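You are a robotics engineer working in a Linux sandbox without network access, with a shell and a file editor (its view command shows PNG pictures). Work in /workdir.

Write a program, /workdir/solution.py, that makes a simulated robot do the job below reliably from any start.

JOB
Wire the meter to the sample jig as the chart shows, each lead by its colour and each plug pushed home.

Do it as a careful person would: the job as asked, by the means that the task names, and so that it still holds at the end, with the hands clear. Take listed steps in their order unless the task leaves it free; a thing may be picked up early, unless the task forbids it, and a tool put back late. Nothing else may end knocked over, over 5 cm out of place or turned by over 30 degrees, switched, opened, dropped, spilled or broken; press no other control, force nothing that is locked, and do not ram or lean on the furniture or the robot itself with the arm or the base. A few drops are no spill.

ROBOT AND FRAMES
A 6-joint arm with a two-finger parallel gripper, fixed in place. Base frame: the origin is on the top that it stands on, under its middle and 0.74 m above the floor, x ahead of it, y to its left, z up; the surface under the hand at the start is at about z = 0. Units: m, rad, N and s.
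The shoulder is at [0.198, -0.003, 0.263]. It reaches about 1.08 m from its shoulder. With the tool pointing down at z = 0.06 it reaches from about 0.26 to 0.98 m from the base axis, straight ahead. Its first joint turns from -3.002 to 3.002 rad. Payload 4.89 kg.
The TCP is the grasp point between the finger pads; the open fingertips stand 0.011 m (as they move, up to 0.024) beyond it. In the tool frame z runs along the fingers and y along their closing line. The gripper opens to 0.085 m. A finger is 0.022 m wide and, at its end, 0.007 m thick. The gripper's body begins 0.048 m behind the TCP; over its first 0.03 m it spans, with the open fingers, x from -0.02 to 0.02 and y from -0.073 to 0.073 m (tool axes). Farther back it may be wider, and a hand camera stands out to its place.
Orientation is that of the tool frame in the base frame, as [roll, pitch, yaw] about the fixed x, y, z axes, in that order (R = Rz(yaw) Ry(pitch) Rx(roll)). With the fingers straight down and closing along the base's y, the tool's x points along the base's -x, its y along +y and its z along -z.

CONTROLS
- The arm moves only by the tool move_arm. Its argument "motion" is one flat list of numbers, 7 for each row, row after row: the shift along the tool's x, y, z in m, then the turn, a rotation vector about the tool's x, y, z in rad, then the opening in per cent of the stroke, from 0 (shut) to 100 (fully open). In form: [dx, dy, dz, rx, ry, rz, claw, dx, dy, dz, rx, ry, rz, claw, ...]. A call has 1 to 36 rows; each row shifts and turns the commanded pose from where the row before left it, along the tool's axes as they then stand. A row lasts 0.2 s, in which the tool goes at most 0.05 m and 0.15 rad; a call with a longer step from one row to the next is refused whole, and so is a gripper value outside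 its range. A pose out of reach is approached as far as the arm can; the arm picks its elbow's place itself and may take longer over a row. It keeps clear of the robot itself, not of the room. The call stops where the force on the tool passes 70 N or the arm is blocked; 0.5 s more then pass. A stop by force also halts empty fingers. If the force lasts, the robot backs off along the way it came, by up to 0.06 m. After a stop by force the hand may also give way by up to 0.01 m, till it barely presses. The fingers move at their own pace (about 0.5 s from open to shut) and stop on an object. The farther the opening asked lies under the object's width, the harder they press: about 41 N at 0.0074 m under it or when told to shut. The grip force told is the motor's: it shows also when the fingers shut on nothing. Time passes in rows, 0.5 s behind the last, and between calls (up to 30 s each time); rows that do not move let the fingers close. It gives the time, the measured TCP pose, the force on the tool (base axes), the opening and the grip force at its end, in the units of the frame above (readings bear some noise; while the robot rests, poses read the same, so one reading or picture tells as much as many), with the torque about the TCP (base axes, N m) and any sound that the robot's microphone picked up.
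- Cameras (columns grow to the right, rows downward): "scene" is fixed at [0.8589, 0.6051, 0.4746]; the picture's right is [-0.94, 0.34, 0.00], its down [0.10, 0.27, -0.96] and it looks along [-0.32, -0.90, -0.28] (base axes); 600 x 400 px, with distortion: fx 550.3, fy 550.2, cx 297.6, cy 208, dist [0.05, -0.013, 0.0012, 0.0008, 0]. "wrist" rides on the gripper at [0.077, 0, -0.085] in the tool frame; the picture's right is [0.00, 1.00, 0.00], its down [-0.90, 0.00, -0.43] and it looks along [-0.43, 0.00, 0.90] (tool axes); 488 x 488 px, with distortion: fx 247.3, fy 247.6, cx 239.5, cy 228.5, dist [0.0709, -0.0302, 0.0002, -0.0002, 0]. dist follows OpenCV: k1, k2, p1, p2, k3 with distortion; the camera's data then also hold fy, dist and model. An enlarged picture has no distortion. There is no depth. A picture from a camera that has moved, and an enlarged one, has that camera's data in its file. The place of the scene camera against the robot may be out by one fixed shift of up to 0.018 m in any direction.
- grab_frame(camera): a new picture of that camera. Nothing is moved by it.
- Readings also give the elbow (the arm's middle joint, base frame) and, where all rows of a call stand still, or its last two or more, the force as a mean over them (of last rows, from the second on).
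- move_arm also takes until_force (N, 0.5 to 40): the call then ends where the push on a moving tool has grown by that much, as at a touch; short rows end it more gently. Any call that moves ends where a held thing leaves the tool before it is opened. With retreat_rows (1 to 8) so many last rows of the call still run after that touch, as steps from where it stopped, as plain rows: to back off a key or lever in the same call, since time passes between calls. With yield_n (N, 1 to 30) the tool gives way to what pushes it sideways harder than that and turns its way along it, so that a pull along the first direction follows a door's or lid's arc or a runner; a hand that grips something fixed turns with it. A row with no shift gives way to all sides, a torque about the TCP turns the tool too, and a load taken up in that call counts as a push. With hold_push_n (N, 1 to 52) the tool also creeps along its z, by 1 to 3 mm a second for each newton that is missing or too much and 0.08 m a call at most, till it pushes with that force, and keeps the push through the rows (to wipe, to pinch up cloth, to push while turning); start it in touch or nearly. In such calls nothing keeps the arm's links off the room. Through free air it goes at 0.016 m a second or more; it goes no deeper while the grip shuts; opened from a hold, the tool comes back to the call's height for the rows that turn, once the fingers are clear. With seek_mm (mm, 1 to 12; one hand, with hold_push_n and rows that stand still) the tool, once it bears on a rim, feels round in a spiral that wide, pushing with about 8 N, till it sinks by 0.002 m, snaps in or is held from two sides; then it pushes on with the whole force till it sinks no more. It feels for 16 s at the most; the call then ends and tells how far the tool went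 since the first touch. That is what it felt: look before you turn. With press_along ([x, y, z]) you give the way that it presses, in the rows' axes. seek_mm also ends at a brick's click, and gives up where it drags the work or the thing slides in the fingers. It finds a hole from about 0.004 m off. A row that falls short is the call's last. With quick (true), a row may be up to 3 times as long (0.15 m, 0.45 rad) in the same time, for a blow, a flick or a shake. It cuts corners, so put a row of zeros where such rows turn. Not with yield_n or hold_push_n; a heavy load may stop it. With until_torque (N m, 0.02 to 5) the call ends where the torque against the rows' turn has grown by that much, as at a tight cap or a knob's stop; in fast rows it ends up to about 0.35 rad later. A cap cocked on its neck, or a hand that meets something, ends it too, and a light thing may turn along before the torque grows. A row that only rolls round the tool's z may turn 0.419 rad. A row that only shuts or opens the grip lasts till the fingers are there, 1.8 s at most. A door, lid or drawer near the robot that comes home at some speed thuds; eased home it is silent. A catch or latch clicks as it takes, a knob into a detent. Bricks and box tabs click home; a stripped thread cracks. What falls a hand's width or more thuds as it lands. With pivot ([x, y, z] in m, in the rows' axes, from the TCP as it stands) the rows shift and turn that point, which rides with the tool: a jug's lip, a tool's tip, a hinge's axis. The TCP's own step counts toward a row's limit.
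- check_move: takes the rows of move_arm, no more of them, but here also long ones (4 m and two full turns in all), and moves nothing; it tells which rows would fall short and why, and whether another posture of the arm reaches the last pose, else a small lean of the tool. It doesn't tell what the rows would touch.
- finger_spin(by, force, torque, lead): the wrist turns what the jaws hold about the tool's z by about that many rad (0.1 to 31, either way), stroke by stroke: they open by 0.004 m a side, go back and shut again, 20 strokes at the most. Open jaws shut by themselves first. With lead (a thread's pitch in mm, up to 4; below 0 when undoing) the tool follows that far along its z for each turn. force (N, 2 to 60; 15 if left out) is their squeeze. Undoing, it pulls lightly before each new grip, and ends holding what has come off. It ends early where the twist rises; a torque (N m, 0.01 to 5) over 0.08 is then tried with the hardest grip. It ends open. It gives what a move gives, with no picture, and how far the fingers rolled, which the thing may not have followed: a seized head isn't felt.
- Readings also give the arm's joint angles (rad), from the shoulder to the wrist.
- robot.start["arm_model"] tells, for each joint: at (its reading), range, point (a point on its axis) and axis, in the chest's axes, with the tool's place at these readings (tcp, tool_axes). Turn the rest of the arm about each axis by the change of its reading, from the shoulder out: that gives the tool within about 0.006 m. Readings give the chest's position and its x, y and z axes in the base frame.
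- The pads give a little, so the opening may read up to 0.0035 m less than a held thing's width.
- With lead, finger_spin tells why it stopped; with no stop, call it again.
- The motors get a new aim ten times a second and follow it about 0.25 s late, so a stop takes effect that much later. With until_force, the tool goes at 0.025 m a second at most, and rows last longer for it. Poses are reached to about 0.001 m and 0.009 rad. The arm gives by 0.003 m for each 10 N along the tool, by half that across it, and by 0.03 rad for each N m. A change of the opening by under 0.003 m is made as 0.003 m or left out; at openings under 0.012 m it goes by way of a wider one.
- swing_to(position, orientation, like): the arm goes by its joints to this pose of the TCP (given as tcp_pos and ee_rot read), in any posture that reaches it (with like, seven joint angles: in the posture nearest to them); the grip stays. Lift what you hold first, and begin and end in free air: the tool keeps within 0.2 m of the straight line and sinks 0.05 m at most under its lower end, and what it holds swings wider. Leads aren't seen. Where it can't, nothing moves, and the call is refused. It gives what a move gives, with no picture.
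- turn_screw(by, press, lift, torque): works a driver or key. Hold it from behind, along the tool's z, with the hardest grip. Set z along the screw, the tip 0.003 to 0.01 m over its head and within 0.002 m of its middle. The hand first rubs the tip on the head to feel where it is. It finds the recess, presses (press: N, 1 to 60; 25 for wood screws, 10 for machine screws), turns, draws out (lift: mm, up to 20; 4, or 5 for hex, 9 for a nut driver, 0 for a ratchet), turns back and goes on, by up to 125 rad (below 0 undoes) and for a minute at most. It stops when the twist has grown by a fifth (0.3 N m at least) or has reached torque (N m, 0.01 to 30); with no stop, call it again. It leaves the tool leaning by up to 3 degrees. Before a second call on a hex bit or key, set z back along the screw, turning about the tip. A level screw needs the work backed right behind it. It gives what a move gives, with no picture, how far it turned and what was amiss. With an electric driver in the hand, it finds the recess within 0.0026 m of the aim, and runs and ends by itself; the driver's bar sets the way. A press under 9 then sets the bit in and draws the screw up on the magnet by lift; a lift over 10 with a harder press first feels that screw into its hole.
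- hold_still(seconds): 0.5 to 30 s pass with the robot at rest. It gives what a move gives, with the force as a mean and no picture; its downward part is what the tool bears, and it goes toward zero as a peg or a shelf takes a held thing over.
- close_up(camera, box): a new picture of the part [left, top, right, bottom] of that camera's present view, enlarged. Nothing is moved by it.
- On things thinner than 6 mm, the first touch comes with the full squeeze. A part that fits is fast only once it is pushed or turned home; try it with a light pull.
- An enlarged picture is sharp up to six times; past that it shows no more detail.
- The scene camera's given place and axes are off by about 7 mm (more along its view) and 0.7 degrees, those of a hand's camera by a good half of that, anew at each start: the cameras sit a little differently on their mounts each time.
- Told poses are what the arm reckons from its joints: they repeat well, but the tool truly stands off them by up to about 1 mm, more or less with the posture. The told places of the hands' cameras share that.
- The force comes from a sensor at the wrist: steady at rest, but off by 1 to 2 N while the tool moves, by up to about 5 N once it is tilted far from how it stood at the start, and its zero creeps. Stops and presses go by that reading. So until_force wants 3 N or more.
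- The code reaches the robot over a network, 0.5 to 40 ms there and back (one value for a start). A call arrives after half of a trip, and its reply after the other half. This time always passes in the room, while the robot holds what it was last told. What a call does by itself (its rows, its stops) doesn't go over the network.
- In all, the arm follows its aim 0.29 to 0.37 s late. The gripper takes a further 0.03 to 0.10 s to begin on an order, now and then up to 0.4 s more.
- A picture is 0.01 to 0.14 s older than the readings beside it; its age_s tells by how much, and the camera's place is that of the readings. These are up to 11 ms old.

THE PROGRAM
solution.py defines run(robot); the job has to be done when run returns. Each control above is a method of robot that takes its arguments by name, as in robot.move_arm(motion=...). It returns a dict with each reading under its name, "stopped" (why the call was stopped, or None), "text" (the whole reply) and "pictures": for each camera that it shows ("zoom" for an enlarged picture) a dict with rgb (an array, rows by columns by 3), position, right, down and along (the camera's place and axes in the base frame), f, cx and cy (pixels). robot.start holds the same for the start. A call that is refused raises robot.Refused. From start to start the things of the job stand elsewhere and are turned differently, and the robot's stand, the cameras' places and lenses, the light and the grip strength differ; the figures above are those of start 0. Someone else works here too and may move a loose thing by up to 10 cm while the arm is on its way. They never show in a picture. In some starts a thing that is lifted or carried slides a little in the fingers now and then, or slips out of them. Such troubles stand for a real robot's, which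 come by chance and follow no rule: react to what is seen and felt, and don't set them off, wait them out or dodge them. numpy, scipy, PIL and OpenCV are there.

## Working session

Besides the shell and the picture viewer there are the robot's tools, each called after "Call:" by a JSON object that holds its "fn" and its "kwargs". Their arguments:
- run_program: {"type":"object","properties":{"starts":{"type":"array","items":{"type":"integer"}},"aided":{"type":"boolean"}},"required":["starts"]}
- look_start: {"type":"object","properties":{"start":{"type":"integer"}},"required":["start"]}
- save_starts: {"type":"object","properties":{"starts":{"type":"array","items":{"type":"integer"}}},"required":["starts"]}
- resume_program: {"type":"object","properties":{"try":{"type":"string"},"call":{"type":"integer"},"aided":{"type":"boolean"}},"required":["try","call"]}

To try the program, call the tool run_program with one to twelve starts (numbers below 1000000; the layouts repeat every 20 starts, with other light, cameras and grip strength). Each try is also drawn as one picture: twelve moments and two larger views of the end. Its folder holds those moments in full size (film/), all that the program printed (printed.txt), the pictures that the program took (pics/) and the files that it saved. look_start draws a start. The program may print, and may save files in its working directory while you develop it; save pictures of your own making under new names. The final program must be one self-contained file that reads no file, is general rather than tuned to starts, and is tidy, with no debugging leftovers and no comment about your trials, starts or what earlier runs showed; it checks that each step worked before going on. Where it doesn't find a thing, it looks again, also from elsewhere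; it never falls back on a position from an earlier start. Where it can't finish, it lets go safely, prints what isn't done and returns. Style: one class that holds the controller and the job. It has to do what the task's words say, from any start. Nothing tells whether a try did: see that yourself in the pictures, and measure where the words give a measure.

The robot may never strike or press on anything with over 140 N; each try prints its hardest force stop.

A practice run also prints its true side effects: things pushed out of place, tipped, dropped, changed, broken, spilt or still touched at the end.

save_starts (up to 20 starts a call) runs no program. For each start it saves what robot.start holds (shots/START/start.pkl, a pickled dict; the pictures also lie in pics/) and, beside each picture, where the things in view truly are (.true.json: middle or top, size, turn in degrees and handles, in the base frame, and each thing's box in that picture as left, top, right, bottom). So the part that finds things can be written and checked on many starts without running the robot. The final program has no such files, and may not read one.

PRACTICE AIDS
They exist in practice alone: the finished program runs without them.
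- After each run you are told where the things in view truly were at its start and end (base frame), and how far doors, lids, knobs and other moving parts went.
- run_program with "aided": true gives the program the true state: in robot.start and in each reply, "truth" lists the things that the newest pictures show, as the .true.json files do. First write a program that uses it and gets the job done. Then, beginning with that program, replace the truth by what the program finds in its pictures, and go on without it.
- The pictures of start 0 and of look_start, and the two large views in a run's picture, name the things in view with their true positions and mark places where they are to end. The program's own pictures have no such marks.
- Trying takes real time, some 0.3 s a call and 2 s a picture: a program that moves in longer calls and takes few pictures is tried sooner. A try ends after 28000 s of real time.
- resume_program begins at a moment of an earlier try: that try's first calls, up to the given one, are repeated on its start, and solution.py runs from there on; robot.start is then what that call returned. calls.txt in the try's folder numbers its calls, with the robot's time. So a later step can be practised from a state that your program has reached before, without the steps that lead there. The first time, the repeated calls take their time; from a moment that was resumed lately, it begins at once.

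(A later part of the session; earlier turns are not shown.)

```bash
cd /workdir && cat src/b_plug.py src/c_arm.py
```

```text
# A plug: a brass pin, a round body and a short sleeve from which the cord leaves.
PIN_LENGTH = 0.016
PIN_RADIUS = 0.002
BODY_LENGTH = 0.030
BODY_RADIUS = 0.0065
CORD_RADIUS = 0.002
GRIP_DEPTH = 0.0235  # how far behind the body's face the fingers' lower corners take it
SHOULDER_HEIGHT = 0.031  # of a plug that is home, above the panel
LEAST_DEPTH = 0.005  # a pin that has gone this far is in its socket
LOOK_HEIGHT = 0.05  # a pin this high over a socket leaves its ring in view
LEAD_SPAN = 0.43  # a loose plug farther than this from the other's socket gets drawn along
# A lead's hue and how far it may be out, in degrees, and its least saturation.
HUES = {"red": (-3, 14, 0.3), "yellow": (54, 18, 0.33), "blue": (222, 16, 0.41), "green": (138, 28, 0.24),
        "brass": (42, 20, 0.33)}
COLOURS = ["red", "yellow", "blue", "green", "black"]


def ramp(value, middle, width):
    return np.clip((value - middle) / width + 0.5, 0, 1)


def colour_shares(rgb, white):
    """For each colour of lead, how surely each pixel has it; white is the bench top's colour."""
    smooth = cv2.GaussianBlur((rgb / white).astype(np.float32), (0, 0), 0.6)
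    hue, saturation, value = cv2.split(cv2.cvtColor(smooth, cv2.COLOR_RGB2HSV))
    value /= np.percentile(value[saturation <= max(0.1, np.percentile(saturation, 10))], 80)
    shares = {}
    for colour, (own, leeway, least) in HUES.items():
        near = ramp(np.abs((hue - own + 180) % 360 - 180), leeway, -6)
        shares[colour] = near * ramp(saturation, least, 0.16) * ramp(saturation * value, 0.09, 0.06)
    shares["black"] = ramp(value, 0.54, -0.4) * ramp(saturation * value, 0.09, -0.06)
    shares["darkness"] = -3 * np.log(value + 0.6)
    return shares


def narrow_parts(share):
    """What stands out of a millimetre map as narrow things: no shadows, no wide surfaces."""
    shade = cv2.morphologyEx(share, cv2.MORPH_OPEN, np.ones((23, 23)))
    return np.minimum(1.2 * (share - shade) / np.maximum(1 - shade, 0.4), 1)


def outline(faces, axes, eye, grow, sides=True):
    """Points round the outline of plug bodies as seen from an eye, grown by a margin."""
    faces, axes = faces[..., None, :], axes[..., None, :]
    sight = unit(faces - axes * BODY_LENGTH / 2 - eye)
    side = unit(np.cross(axes, sight))
    ahead = unit(axes - sight * dot(axes, sight)[..., None])
    bulge = np.cross(side, axes)
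    bulge = bulge * np.sign(dot(bulge, ahead))[..., None]
    slant = np.abs(dot(axes, sight))[..., None]
    depths = (np.linspace(0.1, 0.9, 7) if sides else np.array([0.95]))[:, None] * BODY_LENGTH
    parts = [faces - depths * axes + way * (BODY_RADIUS + grow) * side for way in (-1, 1)]
    for way, depth, angles in ((1, 0, [-1.0, -0.75, -0.5, 0.5, 0.75, 1.0]),
                               (-1, BODY_LENGTH, [-1.1, -0.85, 0.85, 1.1])):
        sin, cos = np.sin(angles)[:, None], np.cos(angles)[:, None]
        parts.append(faces - depth * axes + BODY_RADIUS * (sin * side + way * cos * bulge)
                     + grow * unit(slant * sin * side + way * cos * ahead))
    return np.concatenate(parts, axis=-2)


def pin_outline(faces, axes, eye, grow):
    """Points along both sides of plugs' pins as seen from an eye, grown by a margin."""
    faces, axes = faces[..., None, :], axes[..., None, :]
    side = unit(np.cross(axes, faces - eye)) * (PIN_RADIUS + grow)
    spine = faces + np.linspace(0.25, 0.8, 4)[:, None] * PIN_LENGTH * axes
    return np.concatenate([spine - side, spine + side], axis=-2)


def read_share(picture, share, points):
    return read_pixels(share, project(picture, np.array(points, ndmin=3)))


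def fit_plug(pictures, colour, face, axis, spread, held=False):
    """Fits a plug's outline to pictures; gives its face's middle, its pin's way and the match.

    spread holds how far the first guess may be out: three shifts and three turns, as rows.
    Of a plug that is held, the pin and the sides are hidden.
    """
    def posed(changes):
        motions = changes @ spread
        axes = Rotation.from_rotvec(motions[:, 3:]).apply(axis)
        return face + motions[:, :3] + (axes - axis) * BODY_LENGTH / 2, axes

    def match(changes, blur):
        poses, steps = posed(changes), []
        for picture in pictures:
            eye = picture["position"]
            parts = {"darkness" if colour == "black" else colour: [
                outline(*poses, eye, grow, not held) for grow in (-blur, blur)]}
            if not held:
                parts["brass"] = [pin_outline(*poses, eye, grow) for grow in (-blur, blur)]
            for layer, (inside, outside) in parts.items():
                share = cv2.GaussianBlur(picture["shares"][layer], (0, 0),
                                         0.7 * blur * picture["f"] / norm(face - eye))
                steps.append(read_share(picture, share, inside) - read_share(picture, share, outside))
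        steps = np.hstack(steps)
        return np.mean(steps / np.hypot(steps, 0.8), axis=1)

    random = np.random.default_rng(0)
    changes = 0.6 * random.normal(size=(2000, len(spread)))
    for blur in np.geomspace(0.002, 0.0005, 12):
        best = changes[np.argsort(0.01 * norm(changes) ** 2 - match(changes, blur))[:40]]
        steps = random.multivariate_normal(np.zeros(len(spread)), 0.5 * np.cov(best.T), (10, len(best)))
        changes = np.vstack([best, *(best + steps)])
    change = best[:10].mean(axis=0, keepdims=True)
    return *(part[0] for part in posed(change)), match(change, blur)[0]


def find_plugs(share, brass):
    """Plugs in a millimetre map of one colour, best first: (match, body's middle, pin's way)."""
    def patch(along, across):
        return np.array([(a, b) for a in along for b in across])

    def read(image, offsets, pool=np.mean):
        places = middle + offsets[:, :1] * ways[:, None] + offsets[:, 1:] * sides[:, None]
        return pool(ndimage.map_coordinates(image, places.transpose(2, 0, 1), order=1), axis=1)

    ways = level(np.arange(72) * np.pi / 36)[:, :2]
    sides = ways[:, ::-1] * [1, -1]
    body = patch(range(-12, 13, 3), [-4.5, -2, 0, 2, 4.5])
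    flanks, corners = patch(range(-12, 13, 3), [-9, 9]), patch([-18, 18], [-6.2, 6.2])
    pin, sleeve = patch([19, 22, 25], [0]), patch([-17, -19, -21], [-2.5, 0, 2.5])
    cord = [patch([distance], range(-8, 9, 2)) for distance in (-35, -42)]
    core, broad = (cv2.GaussianBlur(share, (0, 0), size) for size in (3.5, 12))
    brass = ndimage.maximum_filter(brass, 3)
    found = []
    for middle in np.argwhere((core > 0.45) & (core > 1.25 * broad))[::5]:
        shape = read(share, body) - 0.6 * read(share, flanks) - 0.4 * read(share, corners)
        if shape.max() > 0.3:
            trail = (read(share, sleeve) + sum(read(share, cut, np.max) for cut in cord) / 2) / 2
            match = 0.65 * shape + 0.2 * read(brass, pin) + 0.15 * trail
            found.append((match.max(), middle, ways[match.argmax()]))
    plugs = []
    for plug in sorted(found, key=lambda plug: -plug[0]):
        if plug[0] > 0.5 and all(norm(plug[1] - other[1]) > 30 for other in plugs):
            plugs.append(plug)
    return plugs


Plug = namedtuple("Plug", "colour face axis")
Grip = namedtuple("Grip", "cost place axes opening up")


class Trouble(Exception):
    """A step that didn't work out."""


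class Wiring:
    """The arm's controller and the wiring job."""

    def __init__(self, robot):
        self.robot = robot
        self.reading = robot.start
        self.opening = float(np.clip(robot.start["gripper_width"], 0, STROKE))
        self.aim = self.measured()
        self.read_arm_model(robot.start)
        self.lens = robot.start["pictures"]["wrist"]
        self.mount_error = np.zeros(6)
        self.sag = np.zeros(3)
        self.white = np.full(3, 190.0)
        self.heard = ""
        self.origin, self.bench = np.zeros(3), np.eye(3)
        self.sockets = None
        self.table_edge = None
        self.cells = self.cell_places = self.maps = self.seen_from = None
        self.plugs = {}
        self.wanted = {}
        self.seated = set()
        self.setbacks = dict.fromkeys(COLOURS, 0)

    # ------------------------------------------------------------------ kinematics

    def read_arm_model(self, start):
        model = start["arm_model"]
        joints = norm(np.array(model["axis"])) > 0.5
        chest = np.array(start["chest axes"])
        offset = self.aim[0] - np.array(model["tcp"]) @ chest
        self.home = self.aim
        self.home_angles = np.array(model["at"])[joints]
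        self.limits = np.array(model["range"])[joints]
        self.joint_points = np.array(model["point"])[joints] @ chest + offset
        self.joint_axes = unit(np.array(model["axis"])[joints] @ chest)

    def forward(self, angles):
        """TCP places, tool axes and points on the joints' axes for rows of joint angles."""
        turns = np.atleast_2d(angles) - self.home_angles
        rotation, shift = np.tile(np.eye(3), (len(turns), 1, 1)), np.zeros((len(turns), 3))
        points = []
        for point, axis, turn in zip(self.joint_points, self.joint_axes, turns.T):
            points.append(rotation @ point + shift)
            rotation = rotation @ Rotation.from_rotvec(turn[:, None] * axis).as_matrix()
            shift = points[-1] - rotation @ point
        return rotation @ self.home[0] + shift, rotation @ self.home[1], np.stack(points, 1)

    def inverse(self, places, axes):
        """Joint angles for tool poses, in the posture of the start; NaN where out of reach."""
        places, axes = np.reshape(places, (-1, 3)), np.reshape(axes, (-1, 3, 3))
        p, a = self.joint_points, self.joint_axes
        normal = a[1]
        wrist_home = p[5] + a[5] * dot(p[4] - p[5], a[5])
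        wrist = places + axes @ (self.home[1].T @ (wrist_home - self.home[0])) - p[0]
        with np.errstate(invalid="ignore"):
            side = np.sign(np.cross(wrist_home - p[0], normal)[2])
            swivel = np.arccos(dot(wrist_home - p[0], normal) / norm(wrist[:, :2]))
            base = wrap(heading(wrist) + side * swivel - heading(normal))
            wrist, x, z = (turned(vector, UP, -base) for vector in (
                wrist, axes @ (self.home[1].T @ a[4]), axes @ (self.home[1].T @ a[5])))
            link = np.sign(dot(a[4], np.cross(normal, a[5]))) * unit(np.cross(normal, z))
            span = wrist + p[0] + link * dot(p[4] - wrist_home, a[4]) - p[1]
            upper, lower, length = (norm(np.cross(vector, normal))
                                    for vector in (p[2] - p[1], p[3] - p[2], span))
            bend_home = angle_about(p[2] - p[1], p[3] - p[2], normal)
            bend = np.sign(bend_home) * np.arccos(
                (length ** 2 - upper ** 2 - lower ** 2) / (2 * upper * lower))
        lift = angle_about(p[2] - p[1], span, normal) - np.arctan2(
            lower * np.sin(bend), upper + lower * np.cos(bend))
        pitch = angle_about(a[4], link, normal)
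        turns = np.stack([base * a[0, 2], lift, (bend - bend_home) * dot(a[2], normal),
                          (pitch - lift - bend + bend_home) * dot(a[3], normal),
                          angle_about(turned(a[5], normal, pitch), z, link),
                          angle_about(link, x, z)], 1)
        middle = self.limits.mean(axis=1)
        return middle + wrap(self.home_angles + turns - middle)

    def slack(self, angles):
        """How far each row of joint angles is from a limit, a stretched arm or a straight wrist."""
        room = np.minimum(angles - self.limits[:, 0], self.limits[:, 1] - angles)
        room[:, 2] = np.minimum(room[:, 2], angles[:, 2] - self.limits[2, 0] - 0.25)
        room[:, 4] = np.minimum(room[:, 4], np.abs(angles[:, 4]) - 0.3)
        return np.nan_to_num(room.min(axis=1), nan=-1.0)
```

```bash
cd /workdir && cat src/d_move.py src/e_find.py
```

```text
    def on_bench(self, points):
        """Points as (along the row of sockets, toward the front, above the bench top)."""
        return (points - self.origin) @ self.bench.T

    def spot(self, along, front, height=0.0):
        return self.origin + np.stack(np.broadcast_arrays(along, front, height), -1) @ self.bench

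    def cases(self):
        """The two instruments as boxes on the bench."""
        return np.array([[[middle - CASE_HALF_LENGTH, CASE_BACK, -1],
                          [middle + CASE_HALF_LENGTH, CASE_FRONT, PANEL_HEIGHT]]
                         for middle in self.on_bench(self.sockets[[2, 7]])[:, 0]])

    def obstacles(self):
        """Boxes that the arm keeps out of: instruments, clamps, seated plugs and the chart's place."""
        if self.sockets is None:
            return np.array([[[-2, -2, -1], [2, 2, 0.28]]])
        cases, sockets = self.cases(), self.on_bench(self.sockets)
        boxes = [*cases, [[cases[1, 0, 0], -0.13, -1], [cases[1, 1, 0], -0.06, CLAMP_HEIGHT]],
                 [[-0.4, -0.6, -1], [0.4, -0.15, 0.12]], [[-0.4, -0.6, -1], [0.4, -0.21, 0.28]]]
        boxes += [sockets[k] + [[-0.006, -0.006, -1], [0.006, 0.006, 0.035]] for k in self.seated]
        return np.array(boxes)

    def clearance(self, angles, opening=0.02):
        """The least gap between the arm, at each row of joint angles, and the fixed things."""
        places, axes, joints = self.forward(np.nan_to_num(angles))
        hand = hand_spheres(opening)
        forearm_end = joints[:, 3] - 0.025 * unit(joints[:, 4] - joints[:, 3])
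        links = [joints[:, 3] + share * (joints[:, 4] - joints[:, 3]) for share in (-0.3, 0.1, 0.55, 1)]
        links += [forearm_end + share * (joints[:, 2] - forearm_end) for share in (0.2, 0.4)]
        points = np.concatenate([places[:, None] + hand[:, :3] @ axes.transpose(0, 2, 1),
                                 np.stack(links, 1)], 1)
        radii = np.r_[hand[:, 3], np.full(len(links), 0.05)]
        gap = np.minimum(box_distance(self.on_bench(points), self.obstacles()),
                         box_distance(points, ROBOT_STAND)) - radii
        above_table = points[..., 2] - radii - self.origin[2]
        above_table[:, :len(hand)][:, hand[:, 2] > -0.02] = np.inf
        return np.minimum(gap, above_table).min(axis=1)

    def workable(self, places, axes, margin=0.003, opening=0.02):
        """Which of these tool poses the arm can take without touching a fixed thing."""
        angles = self.inverse(places, axes)
        good = self.slack(angles) > 0.04
        if good.any():
            good[good] = self.clearance(angles[good], opening) > margin
        return good

    # ------------------------------------------------------------------ motion

    def measured(self):
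        return (np.array(self.reading["tcp_pos"], float),
                Rotation.from_euler("xyz", self.reading["ee_rot"]).as_matrix())

    def follow(self, places, axes, **options):
        """Takes the tool through these poses, a row for each; tells why it stopped early, if so."""
        for first in range(0, len(places), 36):
            motion = []
            for place, frame in zip(places[first:first + 36], axes[first:first + 36]):
                motion += [*(self.aim[1].T @ (place - self.aim[0])),
                           *Rotation.from_matrix(self.aim[1].T @ frame).as_rotvec(),
                           100 * self.opening / STROKE]
                self.aim = place, frame
            self.reading = self.robot.move_arm(motion=[float(x) for x in motion], **options)
            self.heard += self.reading["text"] if "heard" in self.reading["text"] else ""
            if self.reading["stopped"] or "out of reach" in self.reading["text"]:
                self.aim = self.measured()
                return self.reading["stopped"] or "out of reach"
        return None

    def glide(self, place, axes=None, step=0.02, **options):
        """Moves the tool along a straight line, by at most step in each row."""
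        start, frame = self.aim
        turn = Rotation.from_matrix(frame.T @ (frame if axes is None else axes)).as_rotvec()
        rows = int(max(norm(place - start) / step, norm(turn) / 0.1)) + 1
        share = np.arange(1, rows + 1)[:, None] / rows
        return self.follow(start + share * (place - start),
                           frame @ Rotation.from_rotvec(share * turn).as_matrix(), **options)

    def rest(self, rows=1):
        """Lets the arm and the fingers come to rest, and takes the pose reached as the aim."""
        self.follow([self.aim[0]] * rows, [self.aim[1]] * rows)
        self.aim = self.measured()

    def set_opening(self, opening):
        self.opening = opening
        self.rest()

    def joint_path(self, poses, speed=1.0):
        """Joint angles, a row for each step, from the present pose through these poses."""
        keys = self.inverse([pose[0] for pose in [self.aim] + poses],
                            [pose[1] for pose in [self.aim] + poses])
        if np.isnan(keys).any():
            return None
        fine = np.concatenate([np.linspace(a, b, 24, endpoint=False)
                               for a, b in zip(keys, keys[1:])] + [keys[-1:]])
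        places, axes, _ = self.forward(fine)
        turns = Rotation.from_matrix(axes[:-1].transpose(0, 2, 1) @ axes[1:]).magnitude()
        effort = np.maximum(norm(np.diff(places, axis=0)) / 0.045, turns / 0.135) / speed
        done = np.r_[0, np.cumsum(effort + 1e-9)]
        pace = np.ones(int(done[-1]) + 3)
        pace[[0, -1]] = 0.4
        marks = np.cumsum(pace) * done[-1] / pace.sum()
        return np.stack([np.interp(marks, done, column) for column in fine.T], 1)

    def run_path(self, angles):
        places, axes, _ = self.forward(angles)
        return self.follow(places, axes)

    def travel(self, place, axes):
        """Goes to a pose over the top of whatever stands in the way."""
        best = None
        for height in (0.0, 0.2, 0.26, 0.33, 0.42):
            vias = [self.raised(pose, height) for pose in (self.aim, (place, axes))]
            angles = self.joint_path(vias + [(place, axes)])
            if angles is None:
                continue
            gaps = self.clearance(angles)
            tips = self.forward(angles)[0]
            away = np.minimum(norm(tips - self.aim[0]), norm(tips - place))
            need = np.minimum(min(gaps[0], gaps[-1], 0.02) - 0.005 + 0.6 * away, TRAVEL_GAP)
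            shortfall = np.max(need - gaps)
            if best is None or shortfall < best[0]:
                best = shortfall, angles, gaps.min()
            if shortfall <= 0:
                break
        if best is None or (best[0] > 0 and best[2] < 0):
            raise Trouble("there is no free way for the arm")
        if self.run_path(best[1]):
            raise Trouble("the arm was stopped on its way")

    def raised(self, pose, height):
        """The pose lifted to a height, and drawn in toward the base as far as reach demands."""
        place, axes = pose
        lifted = np.array([place[0], place[1], max(place[2], height)])
        inward = unit((self.joint_points[0] - place) * [1, 1, 0])
        options = lifted + np.arange(0, 0.2, 0.02)[:, None] * inward
        good = self.slack(self.inverse(options, [axes] * len(options))) > -0.1
        return (options[good.argmax()] if good.any() and height > place[2] else place), axes

    # ------------------------------------------------------------------ looking

    def snapshot(self, points=None):
        """A wrist picture, enlarged round the points if some are given."""
        axes = self.measured()[1]
        if points is None:
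            picture = self.robot.grab_frame(camera="wrist")["pictures"]["wrist"]
        else:
            size = np.array(self.lens["rgb"].shape[1::-1])
            pixels = project(self.expected_view(), points)
            half = np.clip(np.ptp(pixels, axis=0).max() / 2, size.min() / 12, size.min() / 2)
            middle = np.clip((pixels.min(axis=0) + pixels.max(axis=0)) / 2, half, size - half)
            box = [float(x) for x in np.r_[middle - half, middle + half]]
            picture = self.robot.close_up(camera="wrist", box=box)["pictures"]["zoom"]
        picture = remounted(picture, axes, self.mount_error)
        self.sag = picture["position"] - self.expected_view()["position"]
        return picture

    def hand(self):
        """The tool's pose by the last picture's reckoning, which differs a little with the posture."""
        place, axes = self.measured()
        return place + self.sag, axes

    def close_look(self, centre, reach):
        """An enlarged picture of what lies round a point, with the shares of the leads' colours."""
        picture = self.snapshot(centre + reach * np.vstack([self.bench[:2], -self.bench[:2]]))
        return dict(picture, shares=colour_shares(picture["rgb"], self.white))

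    def expected_view(self):
        """The wrist camera's data for the present pose."""
        place, axes = self.measured()
        turn = axes @ self.home[1].T
        right, down, along = camera_axes(self.lens) @ turn.T
        view = dict(self.lens, position=place + turn @ (self.lens["position"] - self.home[0]),
                    right=right, down=down, along=along)
        return remounted(view, axes, self.mount_error)

    def view_from(self, target, distance, direction, yaw=None):
        """Brings the wrist camera to look at a target from about this direction and distance."""
        yaws, tilts = (grid.ravel() for grid in np.meshgrid(
            np.arange(32) * np.pi / 16, np.arange(-0.6, 1.0, 0.1)))
        axes = attitude(yaws, tilts)
        sights = axes @ SIGHT
        for reach in distance * np.array([1.0, 1.25, 1.55]):
            places = target - reach * sights - axes @ CAMERA_PLACE
            cost = 4 * norm(sights + unit(direction))
            cost += 0.1 * norm(self.inverse(places, axes) - self.inverse(*self.aim))
            if yaw is not None:
                cost += np.abs(wrap(yaws - yaw))
            good = self.workable(places, axes, VIEW_GAP)
            if good.any() and cost[good].min() < 2.5:
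                best = np.flatnonzero(good)[cost[good].argmin()]
                self.travel(places[best], axes[best])
                self.rest()
                return True
        return False


    # ------------------------------------------------------------------ the instruments

    def find_instruments(self):
        """Finds both rows of sockets, which of them is the jig's, and which way they face."""
        self.glide(np.r_[self.aim[0][:2], max(self.aim[0][2], 0.42)], step=0.04)
        start = self.aim[0]
        rows = find_rows(find_rings(self.robot.start["pictures"]["scene"], start, 0.9, PANEL_HEIGHT))
        targets = [np.mean(rows, axis=(0, 1))] if rows else []
        targets += [0.6 * level(heading(start) + turn) for turn in (0, 0.6, -0.6, 1.2, -1.2, 1.8, -1.8)]
        for target in targets:
            for yaw in (None, heading(target), heading(target) + np.pi / 2):
                if not self.view_from(target, 0.46, UP, yaw):
                    continue
                picture = self.snapshot()
                rows = find_rows(find_rings(picture, target, 0.6, PANEL_HEIGHT))
                if len(rows) == 2:
                    return self.tell_apart(picture, rows)
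                if not rows:
                    break
                target = np.mean(rows, axis=(0, 1))
        raise Trouble("the meter and the jig weren't found")

    def tell_apart(self, picture, rows):
        """The jig's blue case lies behind its sockets; the other row is the meter's."""
        across = unit(np.cross(rows[0][4] - rows[0][0], UP))
        blueness = {}
        for k, row in enumerate(rows):
            for way in (-1, 1):
                points = row - way * across * np.array([0.055, 0.09, 0.125])[:, None, None]
                colour = read_pixels(picture["rgb"], project(picture, points)) + 20.0
                blueness[k, way] = np.percentile(colour[..., 2] / colour[..., 0], 70)
        jig, way = max(blueness, key=blueness.get)
        along = np.cross(UP, way * across)
        self.set_sockets(np.vstack([row[np.argsort(row @ along)] for row in (rows[1 - jig], rows[jig])]))

    def set_sockets(self, sockets):
        along = unit(sockets[4] - sockets[0] + sockets[9] - sockets[5])
        self.sockets = sockets
        self.origin = sockets.mean(axis=0) - PANEL_HEIGHT * UP
        self.bench = np.array([along, np.cross(along, UP), UP])

    def calibrate(self):
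        """Measures the sockets and the wrist camera's seat together, from views all round."""
        sightings = []
        for socket, distance, lean, turn in ((7, 0.3, 0.2, 0.0), (7, 0.2, 0.1, -1.4), (7, 0.21, 1.0, 0.2),
                                             (2, 0.21, 1.0, 0.5), (2, 0.2, 0.1, 1.4), (2, 0.3, -0.2, 0.0)):
            if not self.view_from(self.sockets[socket], distance, UP + lean * self.bench[1],
                                  heading(-self.bench[1]) + turn):
                continue
            picture, axes = self.snapshot(), self.measured()[1]
            numbers, pixels = self.sight_sockets(picture)
            if len(numbers) >= 3:
                sightings.append((picture, axes, self.mount_error, numbers, pixels))
                self.adjust(sightings)
        seen = np.concatenate([[]] + [sighting[3] for sighting in sightings])
        if len(sightings) < 4 or not (seen < 5).any() or not (seen >= 5).any():
            raise Trouble("the sockets couldn't be measured")

    def sight_sockets(self, picture):
        """The numbers of the sockets that a picture shows clearly, and their pixel places."""
        rings = find_rings(picture, self.origin, 0.35, self.sockets[0, 2])
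        expected = self.sockets.copy()
        for row in find_rows(rings):
            shifts = row[2] - self.sockets[[2, 7]]
            expected = self.sockets + shifts[norm(shifts).argmin()]
        numbers, pixels = [], []
        for ring in rings:
            distances = norm(expected - ring)
            middle = fit_ring(picture, ring) if distances.min() < 0.015 else None
            if middle is not None:
                numbers.append(distances.argmin())
                pixels.append(project(picture, middle))
        return np.array(numbers), np.array(pixels)

    def adjust(self, sightings):
        """Fits the camera's seat and two straight rows of sockets to all sightings."""
        def rows(x):
            steps = PITCH * np.arange(-2, 3)[:, None] * level(x[5])
            return np.vstack([[x[0], x[1], x[4]] + steps, [x[2], x[3], x[4]] + steps])

        def misfit(x):
            sockets, plays = rows(x[6:12]), x[12:].reshape(-1, 6)
            terms = [x[:6] / np.repeat([0.004, 0.007], 3), (x[6:12] - first) / 0.02,
                     (plays / np.repeat([0.0004, 0.0008], 3)).ravel()]
            for (picture, axes, known, numbers, pixels), play in zip(sightings, plays):
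                view = remounted(picture, axes, x[:6] + play - known)
                scale = norm(sockets[numbers] - view["position"])[:, None] / view["f"]
                terms.append(((project(view, sockets[numbers]) - pixels) * scale / 0.0001).ravel())
            return np.concatenate(terms)

        first = np.r_[self.sockets[2, :2], self.sockets[7], heading(self.bench[0])]
        x = least_squares(misfit, np.r_[self.mount_error, first, np.zeros(6 * len(sightings))],
                          x_scale=0.001, max_nfev=20).x
        self.mount_error = x[:6]
        self.set_sockets(rows(x[6:12]))

    def read_chart(self):
        self.wanted = {"red": (0, 5), "yellow": (1, 6), "blue": (2, 8), "black": (3, 9), "green": (4, 7)}

    # ------------------------------------------------------------------ the leads

    def study_bench(self):
        """Takes the bench top's colour and its front edge, and lays out the map's cells."""
        if not self.view_from(self.spot(0, 0.2), 0.4, UP, heading(-self.bench[1])):
            raise Trouble("the bench can't be viewed")
        picture = self.snapshot()
        strip = plane_grid(self.origin, self.bench[1], self.bench[0], (0.08, 0.33), (-0.3, 0.3), 0.001)
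        colours = read_pixels(picture["rgb"], project(picture, strip)) + 1.0
        self.white = np.median(colours[:100], axis=(0, 1))
        ratio = colours / self.white
        bare = (np.ptp(ratio, axis=2) < 0.06 * ratio.mean(axis=2)) & (ratio.mean(axis=2) > 0.6)
        self.table_edge = 0.08 + 0.001 * np.cumsum(bare.mean(axis=1) - 0.25).argmax()
        self.cells = plane_grid(self.origin, self.bench[1], self.bench[0],
                                (CASE_BACK, self.table_edge + 0.025), (-0.58, 0.58), 0.001)
        self.cells[..., 2] = self.ground(self.cells) + 2 * CORD_RADIUS
        self.cell_places = self.on_bench(self.cells)

    def ground(self, points):
        """The height of the bench top, or of an instrument's, under each point."""
        on_case = box_distance(self.on_bench(points) * [1, 1, 0], self.cases()) < 0
        return self.origin[2] + PANEL_HEIGHT * on_case

    def map_pixels(self, points):
        return 1000 * (self.on_bench(points) - self.cell_places[0, 0])[..., :2]

    def survey(self, places=(-0.3, 0.0, 0.3), lean=0.0):
        """Maps the leads from above and finds their loose plugs."""
        self.maps = {name: np.zeros(self.cells.shape[:2], np.float32) for name in COLOURS + ["dark"]}
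        self.seen_from = np.full(self.cells.shape[:2], np.inf)
        for along in sorted(places, reverse=bool(self.on_bench(self.aim[0])[0] > 0)):
            target = self.spot(along, 0.1)
            if self.view_from(target, 0.45, UP + lean * self.bench[1], heading(-self.bench[1])):
                self.add_to_map(self.close_look(target, 0.23))
        self.plugs = {colour: self.loose_plugs(colour) for colour in self.wanted}

    def add_to_map(self, picture):
        """Enters what a picture shows better than the earlier ones did."""
        coarse = np.argwhere(in_view(picture, self.cells[::10, ::10]))
        if not len(coarse):
            return
        part = tuple(slice(max(low - 10, 0), high + 10)
                     for low, high in zip(10 * coarse.min(axis=0), 10 * coarse.max(axis=0)))
        cells = self.cells[part]
        rays = cells - picture["position"]
        local = rays @ self.aim[1]
        at_case_top = cells + rays * (self.sockets[0, 2] - cells[..., 2:]) / rays[..., 2:]
        clear = (local[..., 0] > -0.56 * local[..., 2]) & (self.ground(at_case_top) < cells[..., 2])
        better = clear & in_view(picture, cells, 2) & (norm(rays) < self.seen_from[part])
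        self.seen_from[part][better] = norm(rays)[better]
        pixels = project(picture, cells)
        for colour, share in picture["shares"].items():
            self.maps["dark" if colour == "black" else colour][part][better] = read_pixels(share, pixels)[better]
        panel = (self.cell_places[..., 2] > PANEL_HEIGHT) & (self.cell_places[..., 1] > -0.05)
        self.maps["black"] = narrow_parts(np.where(panel | np.isinf(self.seen_from), 1, self.maps["dark"]))

    def open_sockets(self, colour):
        return [k for k in self.wanted[colour] if k not in self.seated]

    def loose_plugs(self, colour):
        """The plugs of a lead that are still to go in, from left to right."""
        missing = len(self.open_sockets(colour))
        if not missing:
            return []
        plugs = []
        for _, cell, way in find_plugs(self.maps[colour], self.maps["yellow"]):
            middle = self.cells[tuple(cell)] + (BODY_RADIUS - 2 * CORD_RADIUS) * UP
            axis = way[0] * self.bench[1] + way[1] * self.bench[0]
            if all(norm(middle - self.sockets[k]) > 0.035 for k in self.wanted[colour] if k in self.seated):
                plugs.append(Plug(colour, middle + axis * BODY_LENGTH / 2, axis))
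        return sorted(plugs[:missing], key=lambda plug: self.on_bench(plug.face)[0])

    def covered(self, colour):
        """Whether something lies across a lead: that parts its two plugs on the map."""
        pieces = ndimage.label(self.maps[colour] > 0.3, np.ones((3, 3)))[0]
        middles = [self.map_pixels(plug.face - plug.axis * BODY_LENGTH / 2) for plug in self.plugs[colour]]
        return len({pieces[round(row), round(column)] for column, row in middles}) > 1

    def measure(self, plug):
        """A loose plug's exact pose, from two close looks; None if it isn't there."""
        middle = plug.face - plug.axis * BODY_LENGTH / 2
        side = np.cross(plug.axis, UP)
        side *= np.sign(dot(side, self.bench[1]) + 1e-9)
        pictures = []
        for lean in (0.05, 0.7):
            if self.view_from(middle, 0.24, UP + lean * side, heading(-side)):
                pictures.append(self.close_look(middle, 0.06))
                if len(pictures) == 1:
                    self.add_to_map(pictures[0])
        if not pictures:
            return None
        lift = 0.004 if len(pictures) > 1 else 0.0002
        spread = np.diag([0.006, 0.006, lift, 30 * lift, 30 * lift, 0.25])
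        face, axis, match = fit_plug(pictures, plug.colour, plug.face, plug.axis, spread)
        if match < 0.3:
            return None
        middle = face - axis * BODY_LENGTH / 2
        lying = self.ground(middle) + BODY_RADIUS
        if middle[2] < lying + 0.001 and abs(axis[2]) < 0.13:
            axis = level(heading(axis))
            face = np.r_[middle[:2], lying] + axis * BODY_LENGTH / 2
        return Plug(plug.colour, face, axis)
```

```bash
cd /workdir && cat src/f_grip.py
```

```text
    # ------------------------------------------------------------------ choosing a grip

    def clutter(self, colour, leave_out=None):
        """Distances on the map from the other leads' cords, and from loose plugs."""
        cords = np.any([self.maps[other] > 0.5 for other in COLOURS if other != colour], axis=0)
        plugs = np.zeros(cords.shape, np.uint8)
        for plug in sum(self.plugs.values(), []):
            ends = [tuple(self.map_pixels(plug.face + reach * plug.axis).round().astype(int).tolist())
                    for reach in (PIN_LENGTH, 0, -0.005, 0.004 - BODY_LENGTH)]
            if leave_out is None or plug.colour != colour or norm(plug.face - leave_out.face) > 0.02:
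                cv2.line(plugs, *ends[:2], 1, 4)
                cv2.line(plugs, *ends[2:], 1, 13)
        if leave_out is not None:
            ends = [self.map_pixels(leave_out.face + reach * leave_out.axis).round().astype(int).tolist()
                    for reach in (PIN_LENGTH, 0)]
            cords = cv2.line(cords.astype(np.uint8), *ends, 0, 8) > 0
        return [(0.001 * cv2.distanceTransform((~mask).astype(np.uint8), cv2.DIST_L2, 3))
                for mask in (cords, plugs > 0)]

    def best_grip(self, points, ways, radius, clutter, tilts, turns, costs=0.0, over_cords=False):
        """The best way to take a round thing at one of these points, where it runs along ways.

        The fingers reach down to the ground, or with over_cords just to the top of a cord on it.
        """
        points, ways = np.atleast_2d(points), np.atleast_2d(ways)
        which, tilt, turn, roll = (grid.ravel() for grid in np.meshgrid(
            np.arange(len(points)), tilts, turns, [0, -0.09, 0.09, -0.18, 0.18]))
        point, ahead = points[which], level(heading(ways)[which] + turn)
        axes = turned(attitude(heading(-ahead), -tilt).transpose(0, 2, 1),
                      ahead[:, None], roll[:, None]).transpose(0, 2, 1)
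        up = turned(UP, ahead, roll)
        skew = np.abs(np.tan(turn))
        opening = (2 * radius + 0.0065) * np.hypot(1, skew) + 0.016 * skew
        floor = np.maximum(self.ground(point) + (0.0045 if over_cords else 0.0007), point[:, 2] - 0.006)
        depth = point[:, 2] - floor - (opening / 2 + FINGER_THICKNESS) * np.abs(np.sin(roll))
        corner = np.stack([FINGER_HALF_WIDTH * np.sign(tilt), 0 * tilt, FINGER_END + 0 * tilt], 1)
        place = point - depth[:, None] * up - (axes @ corner[..., None])[..., 0]

        def room(distances, lengths):
            shares, lengths = (grid.ravel() for grid in np.meshgrid([-1, -0.7, -0.4, 0.4, 0.7, 1], lengths))
            across = np.cross(UP, ahead) * (opening[:, None] / 2 + FINGER_THICKNESS)
            marks = point[:, None] + shares[:, None] * across[:, None] + lengths[:, None] * ahead[:, None]
            return read_pixels(distances, self.map_pixels(marks)).min(axis=1)

        upright = tilt == 0
        cord_room = np.where(upright, room(clutter[0], np.linspace(-0.011, 0.011, 7)),
                             room(clutter[0], np.linspace(-0.004, 0.009, 5)))
        plug_room = room(clutter[1], np.linspace(-0.011, 0.016, 8))
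        cost = ((costs + np.zeros(len(points)))[which] + np.abs(tilt - tilts[0]) + 2 * skew + 3 * np.abs(roll)
                + 100 * np.maximum(0.004 - plug_room, 0) + 100 * np.maximum(0.004 - cord_room, 0))
        good = (plug_room > 0) & (over_cords | (cord_room > 0.0009))
        good &= depth > min(0.2 * radius, radius - 0.0018)
        for k in np.array_split(np.flatnonzero(good)[np.argsort(cost[good])], good.sum() // 60 + 1):
            for width in np.unique(opening[k].round(3)):
                same = k[opening[k].round(3) == width]
                good[same] = (self.workable(place[same], axes[same], 0.002, width)
                              & self.workable(place[same] + 0.05 * up[same], axes[same], 0.002, width))
            for best in k[good[k]]:
                return Grip(cost[best], place[best], axes[best], opening[best], up[best])
        return None

    def plugging_grip(self, plug, clutter):
        """A slanted grip from behind, with which a plug can be pushed in."""
        return self.best_grip(plug.face - GRIP_DEPTH * plug.axis, plug.axis, BODY_RADIUS, clutter,
                              [0.61, 0.52], [0, -0.12, 0.12, -0.24, 0.24, -0.36, 0.36])

    def shifting_grip(self, plug, clutter):
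        """A light grip from above, good enough to lay a plug elsewhere."""
        middle = plug.face - plug.axis * BODY_LENGTH / 2
        turns = np.add.outer([0, np.pi], [0, -0.25, 0.25, -0.5, 0.5]).ravel()
        grips = [self.best_grip(middle, plug.axis, BODY_RADIUS, clutter, [0], turns, cost, over)
                 for cost, over in ((0.0, False), (0.3, True))]
        return min((grip for grip in grips if grip), key=lambda grip: grip.cost, default=None)

    def cord_grip(self, plug, clutter):
        """A grip on a plug's cord, as near to the plug as there is room for the fingers."""
        share = self.maps[plug.colour]
        smooth = cv2.GaussianBlur(share, (0, 0), 2.5)
        down, right = np.gradient(smooth)
        slant = 0.5 * np.arctan2(*(cv2.GaussianBlur(term, (0, 0), 4) for term in (
            2 * down * right, right * right - down * down)))
        ridge = ndimage.gaussian_laplace(share, 2.5)
        distance = norm(self.cells - plug.face)
        good = (share > 0.6) & (smooth < 0.85) & (ridge < 0.9 * ndimage.minimum_filter(ridge, 5))
        good &= (distance > 0.055) & (distance < 0.4) & (ridge < -0.02)
        good &= (self.cell_places[..., 1] < self.table_edge - 0.01) & (self.cell_places[..., 1] > -0.04)
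        points = (self.cells[good] - CORD_RADIUS * UP)[::4]
        if not len(points):
            return None
        ways = level(heading(self.bench[1]) - slant[good][::4])
        turns = np.add.outer([0, np.pi], [0, -0.4, 0.4]).ravel()
        return self.best_grip(points, ways, CORD_RADIUS + 0.0005, clutter, [0], turns, 8 * distance[good][::4])

    # ------------------------------------------------------------------ taking and laying down

    def take(self, grip, plug=None):
        """Shuts the fingers on what the grip is meant for; gives its width."""
        self.opening = grip.opening
        self.travel(grip.place + 0.04 * grip.up, grip.axes)
        self.rest()
        if plug and not self.shows(plug):
            raise Trouble(f"the {plug.colour} plug is no longer where it was")
        self.glide(grip.place - self.sag + 0.018 * grip.up, grip.axes, step=0.01)
        if self.glide(grip.place - self.sag, grip.axes, step=0.002, until_force=6):
            self.glide(self.aim[0] + 0.0005 * grip.up)
        self.set_opening(0.0)
        return self.reading["gripper_width"]

    def shows(self, plug):
        """Whether a new picture has the plug's colour where its body should be."""
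        picture = self.close_look(plug.face - plug.axis * BODY_LENGTH / 2, 0.03)
        inside = outline(plug.face, plug.axis, picture["position"], -0.002)
        return read_share(picture, picture["shares"][plug.colour], inside).mean() > 0.5

    def holds_plug(self):
        return abs(self.reading["gripper_width"] - 2 * BODY_RADIUS) < 0.0018

    def let_go(self, opening=0.022):
        """Opens the fingers and lifts them clear."""
        self.set_opening(opening)
        self.glide(self.raised(self.aim, self.aim[0][2] + 0.06)[0], step=0.015)

    def in_hand(self, plug):
        """A plug's pose in tool axes once the fingers have shut on it and lined it up."""
        place, axes = self.hand()
        held = (plug.face - GRIP_DEPTH * plug.axis - place) @ axes * [1, 0, 1]
        axis = unit(plug.axis @ axes * [1, 0, 1])
        return Plug(plug.colour, held + GRIP_DEPTH * axis, axis)

    def free_place(self, plug, clutter):
        """A clear place on the bench near a plug where it can be taken for plugging in."""
        here = self.on_bench(plug.face)
        along, front, turn = (grid.ravel() for grid in np.meshgrid(
            np.clip(here[0], -0.3, 0.3) + np.arange(-0.12, 0.12, 0.008),
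            np.arange(CASE_FRONT + 0.07, self.table_edge - 0.035, 0.005), [0, -0.3, 0.3]))
        outward = self.bench[0] * np.sign(dot(plug.axis, self.bench[0]) + 1e-9)
        faces, axes = self.spot(along, front, BODY_RADIUS), level(heading(outward) + turn)
        marks = faces[:, None] - np.linspace(-0.012, 0.04, 9)[:, None] * axes[:, None]
        room = read_pixels(np.minimum(*clutter), self.map_pixels(marks)) + 0.012 * (np.arange(9) < 3)
        shift = faces - plug.face
        cost = (norm(shift) + 0.5 * np.maximum(-shift @ plug.axis, 0) + 0.05 * np.abs(turn)
                + 15 * np.maximum(0.027 - room.min(axis=1), 0)
                + np.maximum(front - self.table_edge + 0.06, 0))
        hands = attitude(heading(-axes), -0.61)
        for best in np.argsort(cost)[:400:4]:
            if self.workable(faces[best] + 0.02 * UP, hands[best], 0.008)[0]:
                return Plug(plug.colour, faces[best], axes[best])
        raise Trouble(f"there is no free place for the {plug.colour} plug")

    def lay_down(self, held, goal):
        """Lays the plug in the fingers on the bench, as near to a pose as the arm can."""
        tilt = np.arctan2(-held.axis[0], held.axis[2]) - np.pi / 2
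        options = [attitude(heading(-goal.axis), np.clip(tilt, -0.7, 0.7))] if held.axis[0] < 0 else []
        options.append(attitude(heading(goal.axis * np.sign(held.axis[0])), 0.0))
        for axes in options:
            place = goal.face - axes @ held.face
            if self.workable(place + 0.02 * UP, axes, 0.0)[0]:
                self.travel(place + 0.04 * UP, axes)
                break
        else:
            place = np.r_[self.aim[0][:2], self.ground(self.aim[0]) + FINGER_END]
        self.glide(place + 0.002 * UP, step=0.004, until_force=5)
        self.let_go()

    def shift_plug(self, plug, grip, clutter):
        """Lays an awkwardly placed plug in the clear."""
        goal = self.free_place(plug, clutter)
        self.take(grip, plug)
        if not self.holds_plug():
            self.let_go(grip.opening)
            raise Trouble(f"the {plug.colour} plug wasn't caught")
        held = self.in_hand(plug)
        self.glide(self.aim[0] + 0.035 * grip.up, step=0.01)
        self.lay_down(held, goal)

    def pull_cord(self, plug, grip):
        """Draws a plug that the fingers can't get at into the open by its cord."""
        if not 0.001 < self.take(grip) < 0.0065:
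            self.let_go(grip.opening)
            raise Trouble(f"the {plug.colour} cord wasn't caught")
        start = self.on_bench(self.aim[0])
        toward = self.on_bench(plug.face) - start
        length = norm(toward[:2])
        middle = (CASE_FRONT + self.table_edge) / 2
        height = max(0.8 * length, 0.07 if self.ground(plug.face) > 0.02 else 0.03)
        top = self.spot(np.clip(start[0], -0.3, 0.3), middle, FINGER_END + height)
        self.glide(self.aim[0] + 0.02 * grip.up, step=0.01)
        self.glide(self.raised((self.aim[0], self.aim[1]), self.aim[0][2] + 0.04 * (self.aim[0][2] < 0.06))[0])
        self.glide(top, step=0.015)
        away = -np.sign(toward[0]) * 0.35 * length * self.bench[0]
        self.glide(top + away - (height - 0.004) * UP, step=0.012)
        self.let_go(0.016)

    def roll_out(self, plug):
        """Rolls a plug that lies along an instrument's front away from it, under the shut fingertips."""
        along, front, _ = self.on_bench(plug.face - plug.axis * BODY_LENGTH / 2)
        edge = CASE_FRONT + 0.003
        axes = attitude(heading(self.bench[1]), 0.0)
        start = self.spot(along, edge + FINGER_HALF_WIDTH, 2 * BODY_RADIUS + FINGER_END)
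        self.opening = 0.0
        self.travel(start + 0.07 * UP, axes)
        self.snapshot()
        self.glide(start - self.sag + 0.005 * UP, step=0.01)
        if not self.glide(start - self.sag - 0.004 * UP, step=0.001, until_force=3):
            self.glide(self.aim[0] + 0.08 * UP)
            raise Trouble(f"the {plug.colour} plug wasn't felt")
        start = self.aim[0] - 0.0008 * UP
        while front < CASE_FRONT + 0.04:
            roll = np.clip(0.85 * (front - edge), 0.003, 0.017)
            self.glide(start, step=0.002)
            self.glide(start + 2 * roll * self.bench[1], step=0.004)
            print("roll", roll, self.reading["wrist_force"])
            self.glide(self.aim[0] + 0.005 * UP)
            self.glide(start + 0.005 * UP)
            front += roll
        self.glide(self.aim[0] + 0.08 * UP)
```

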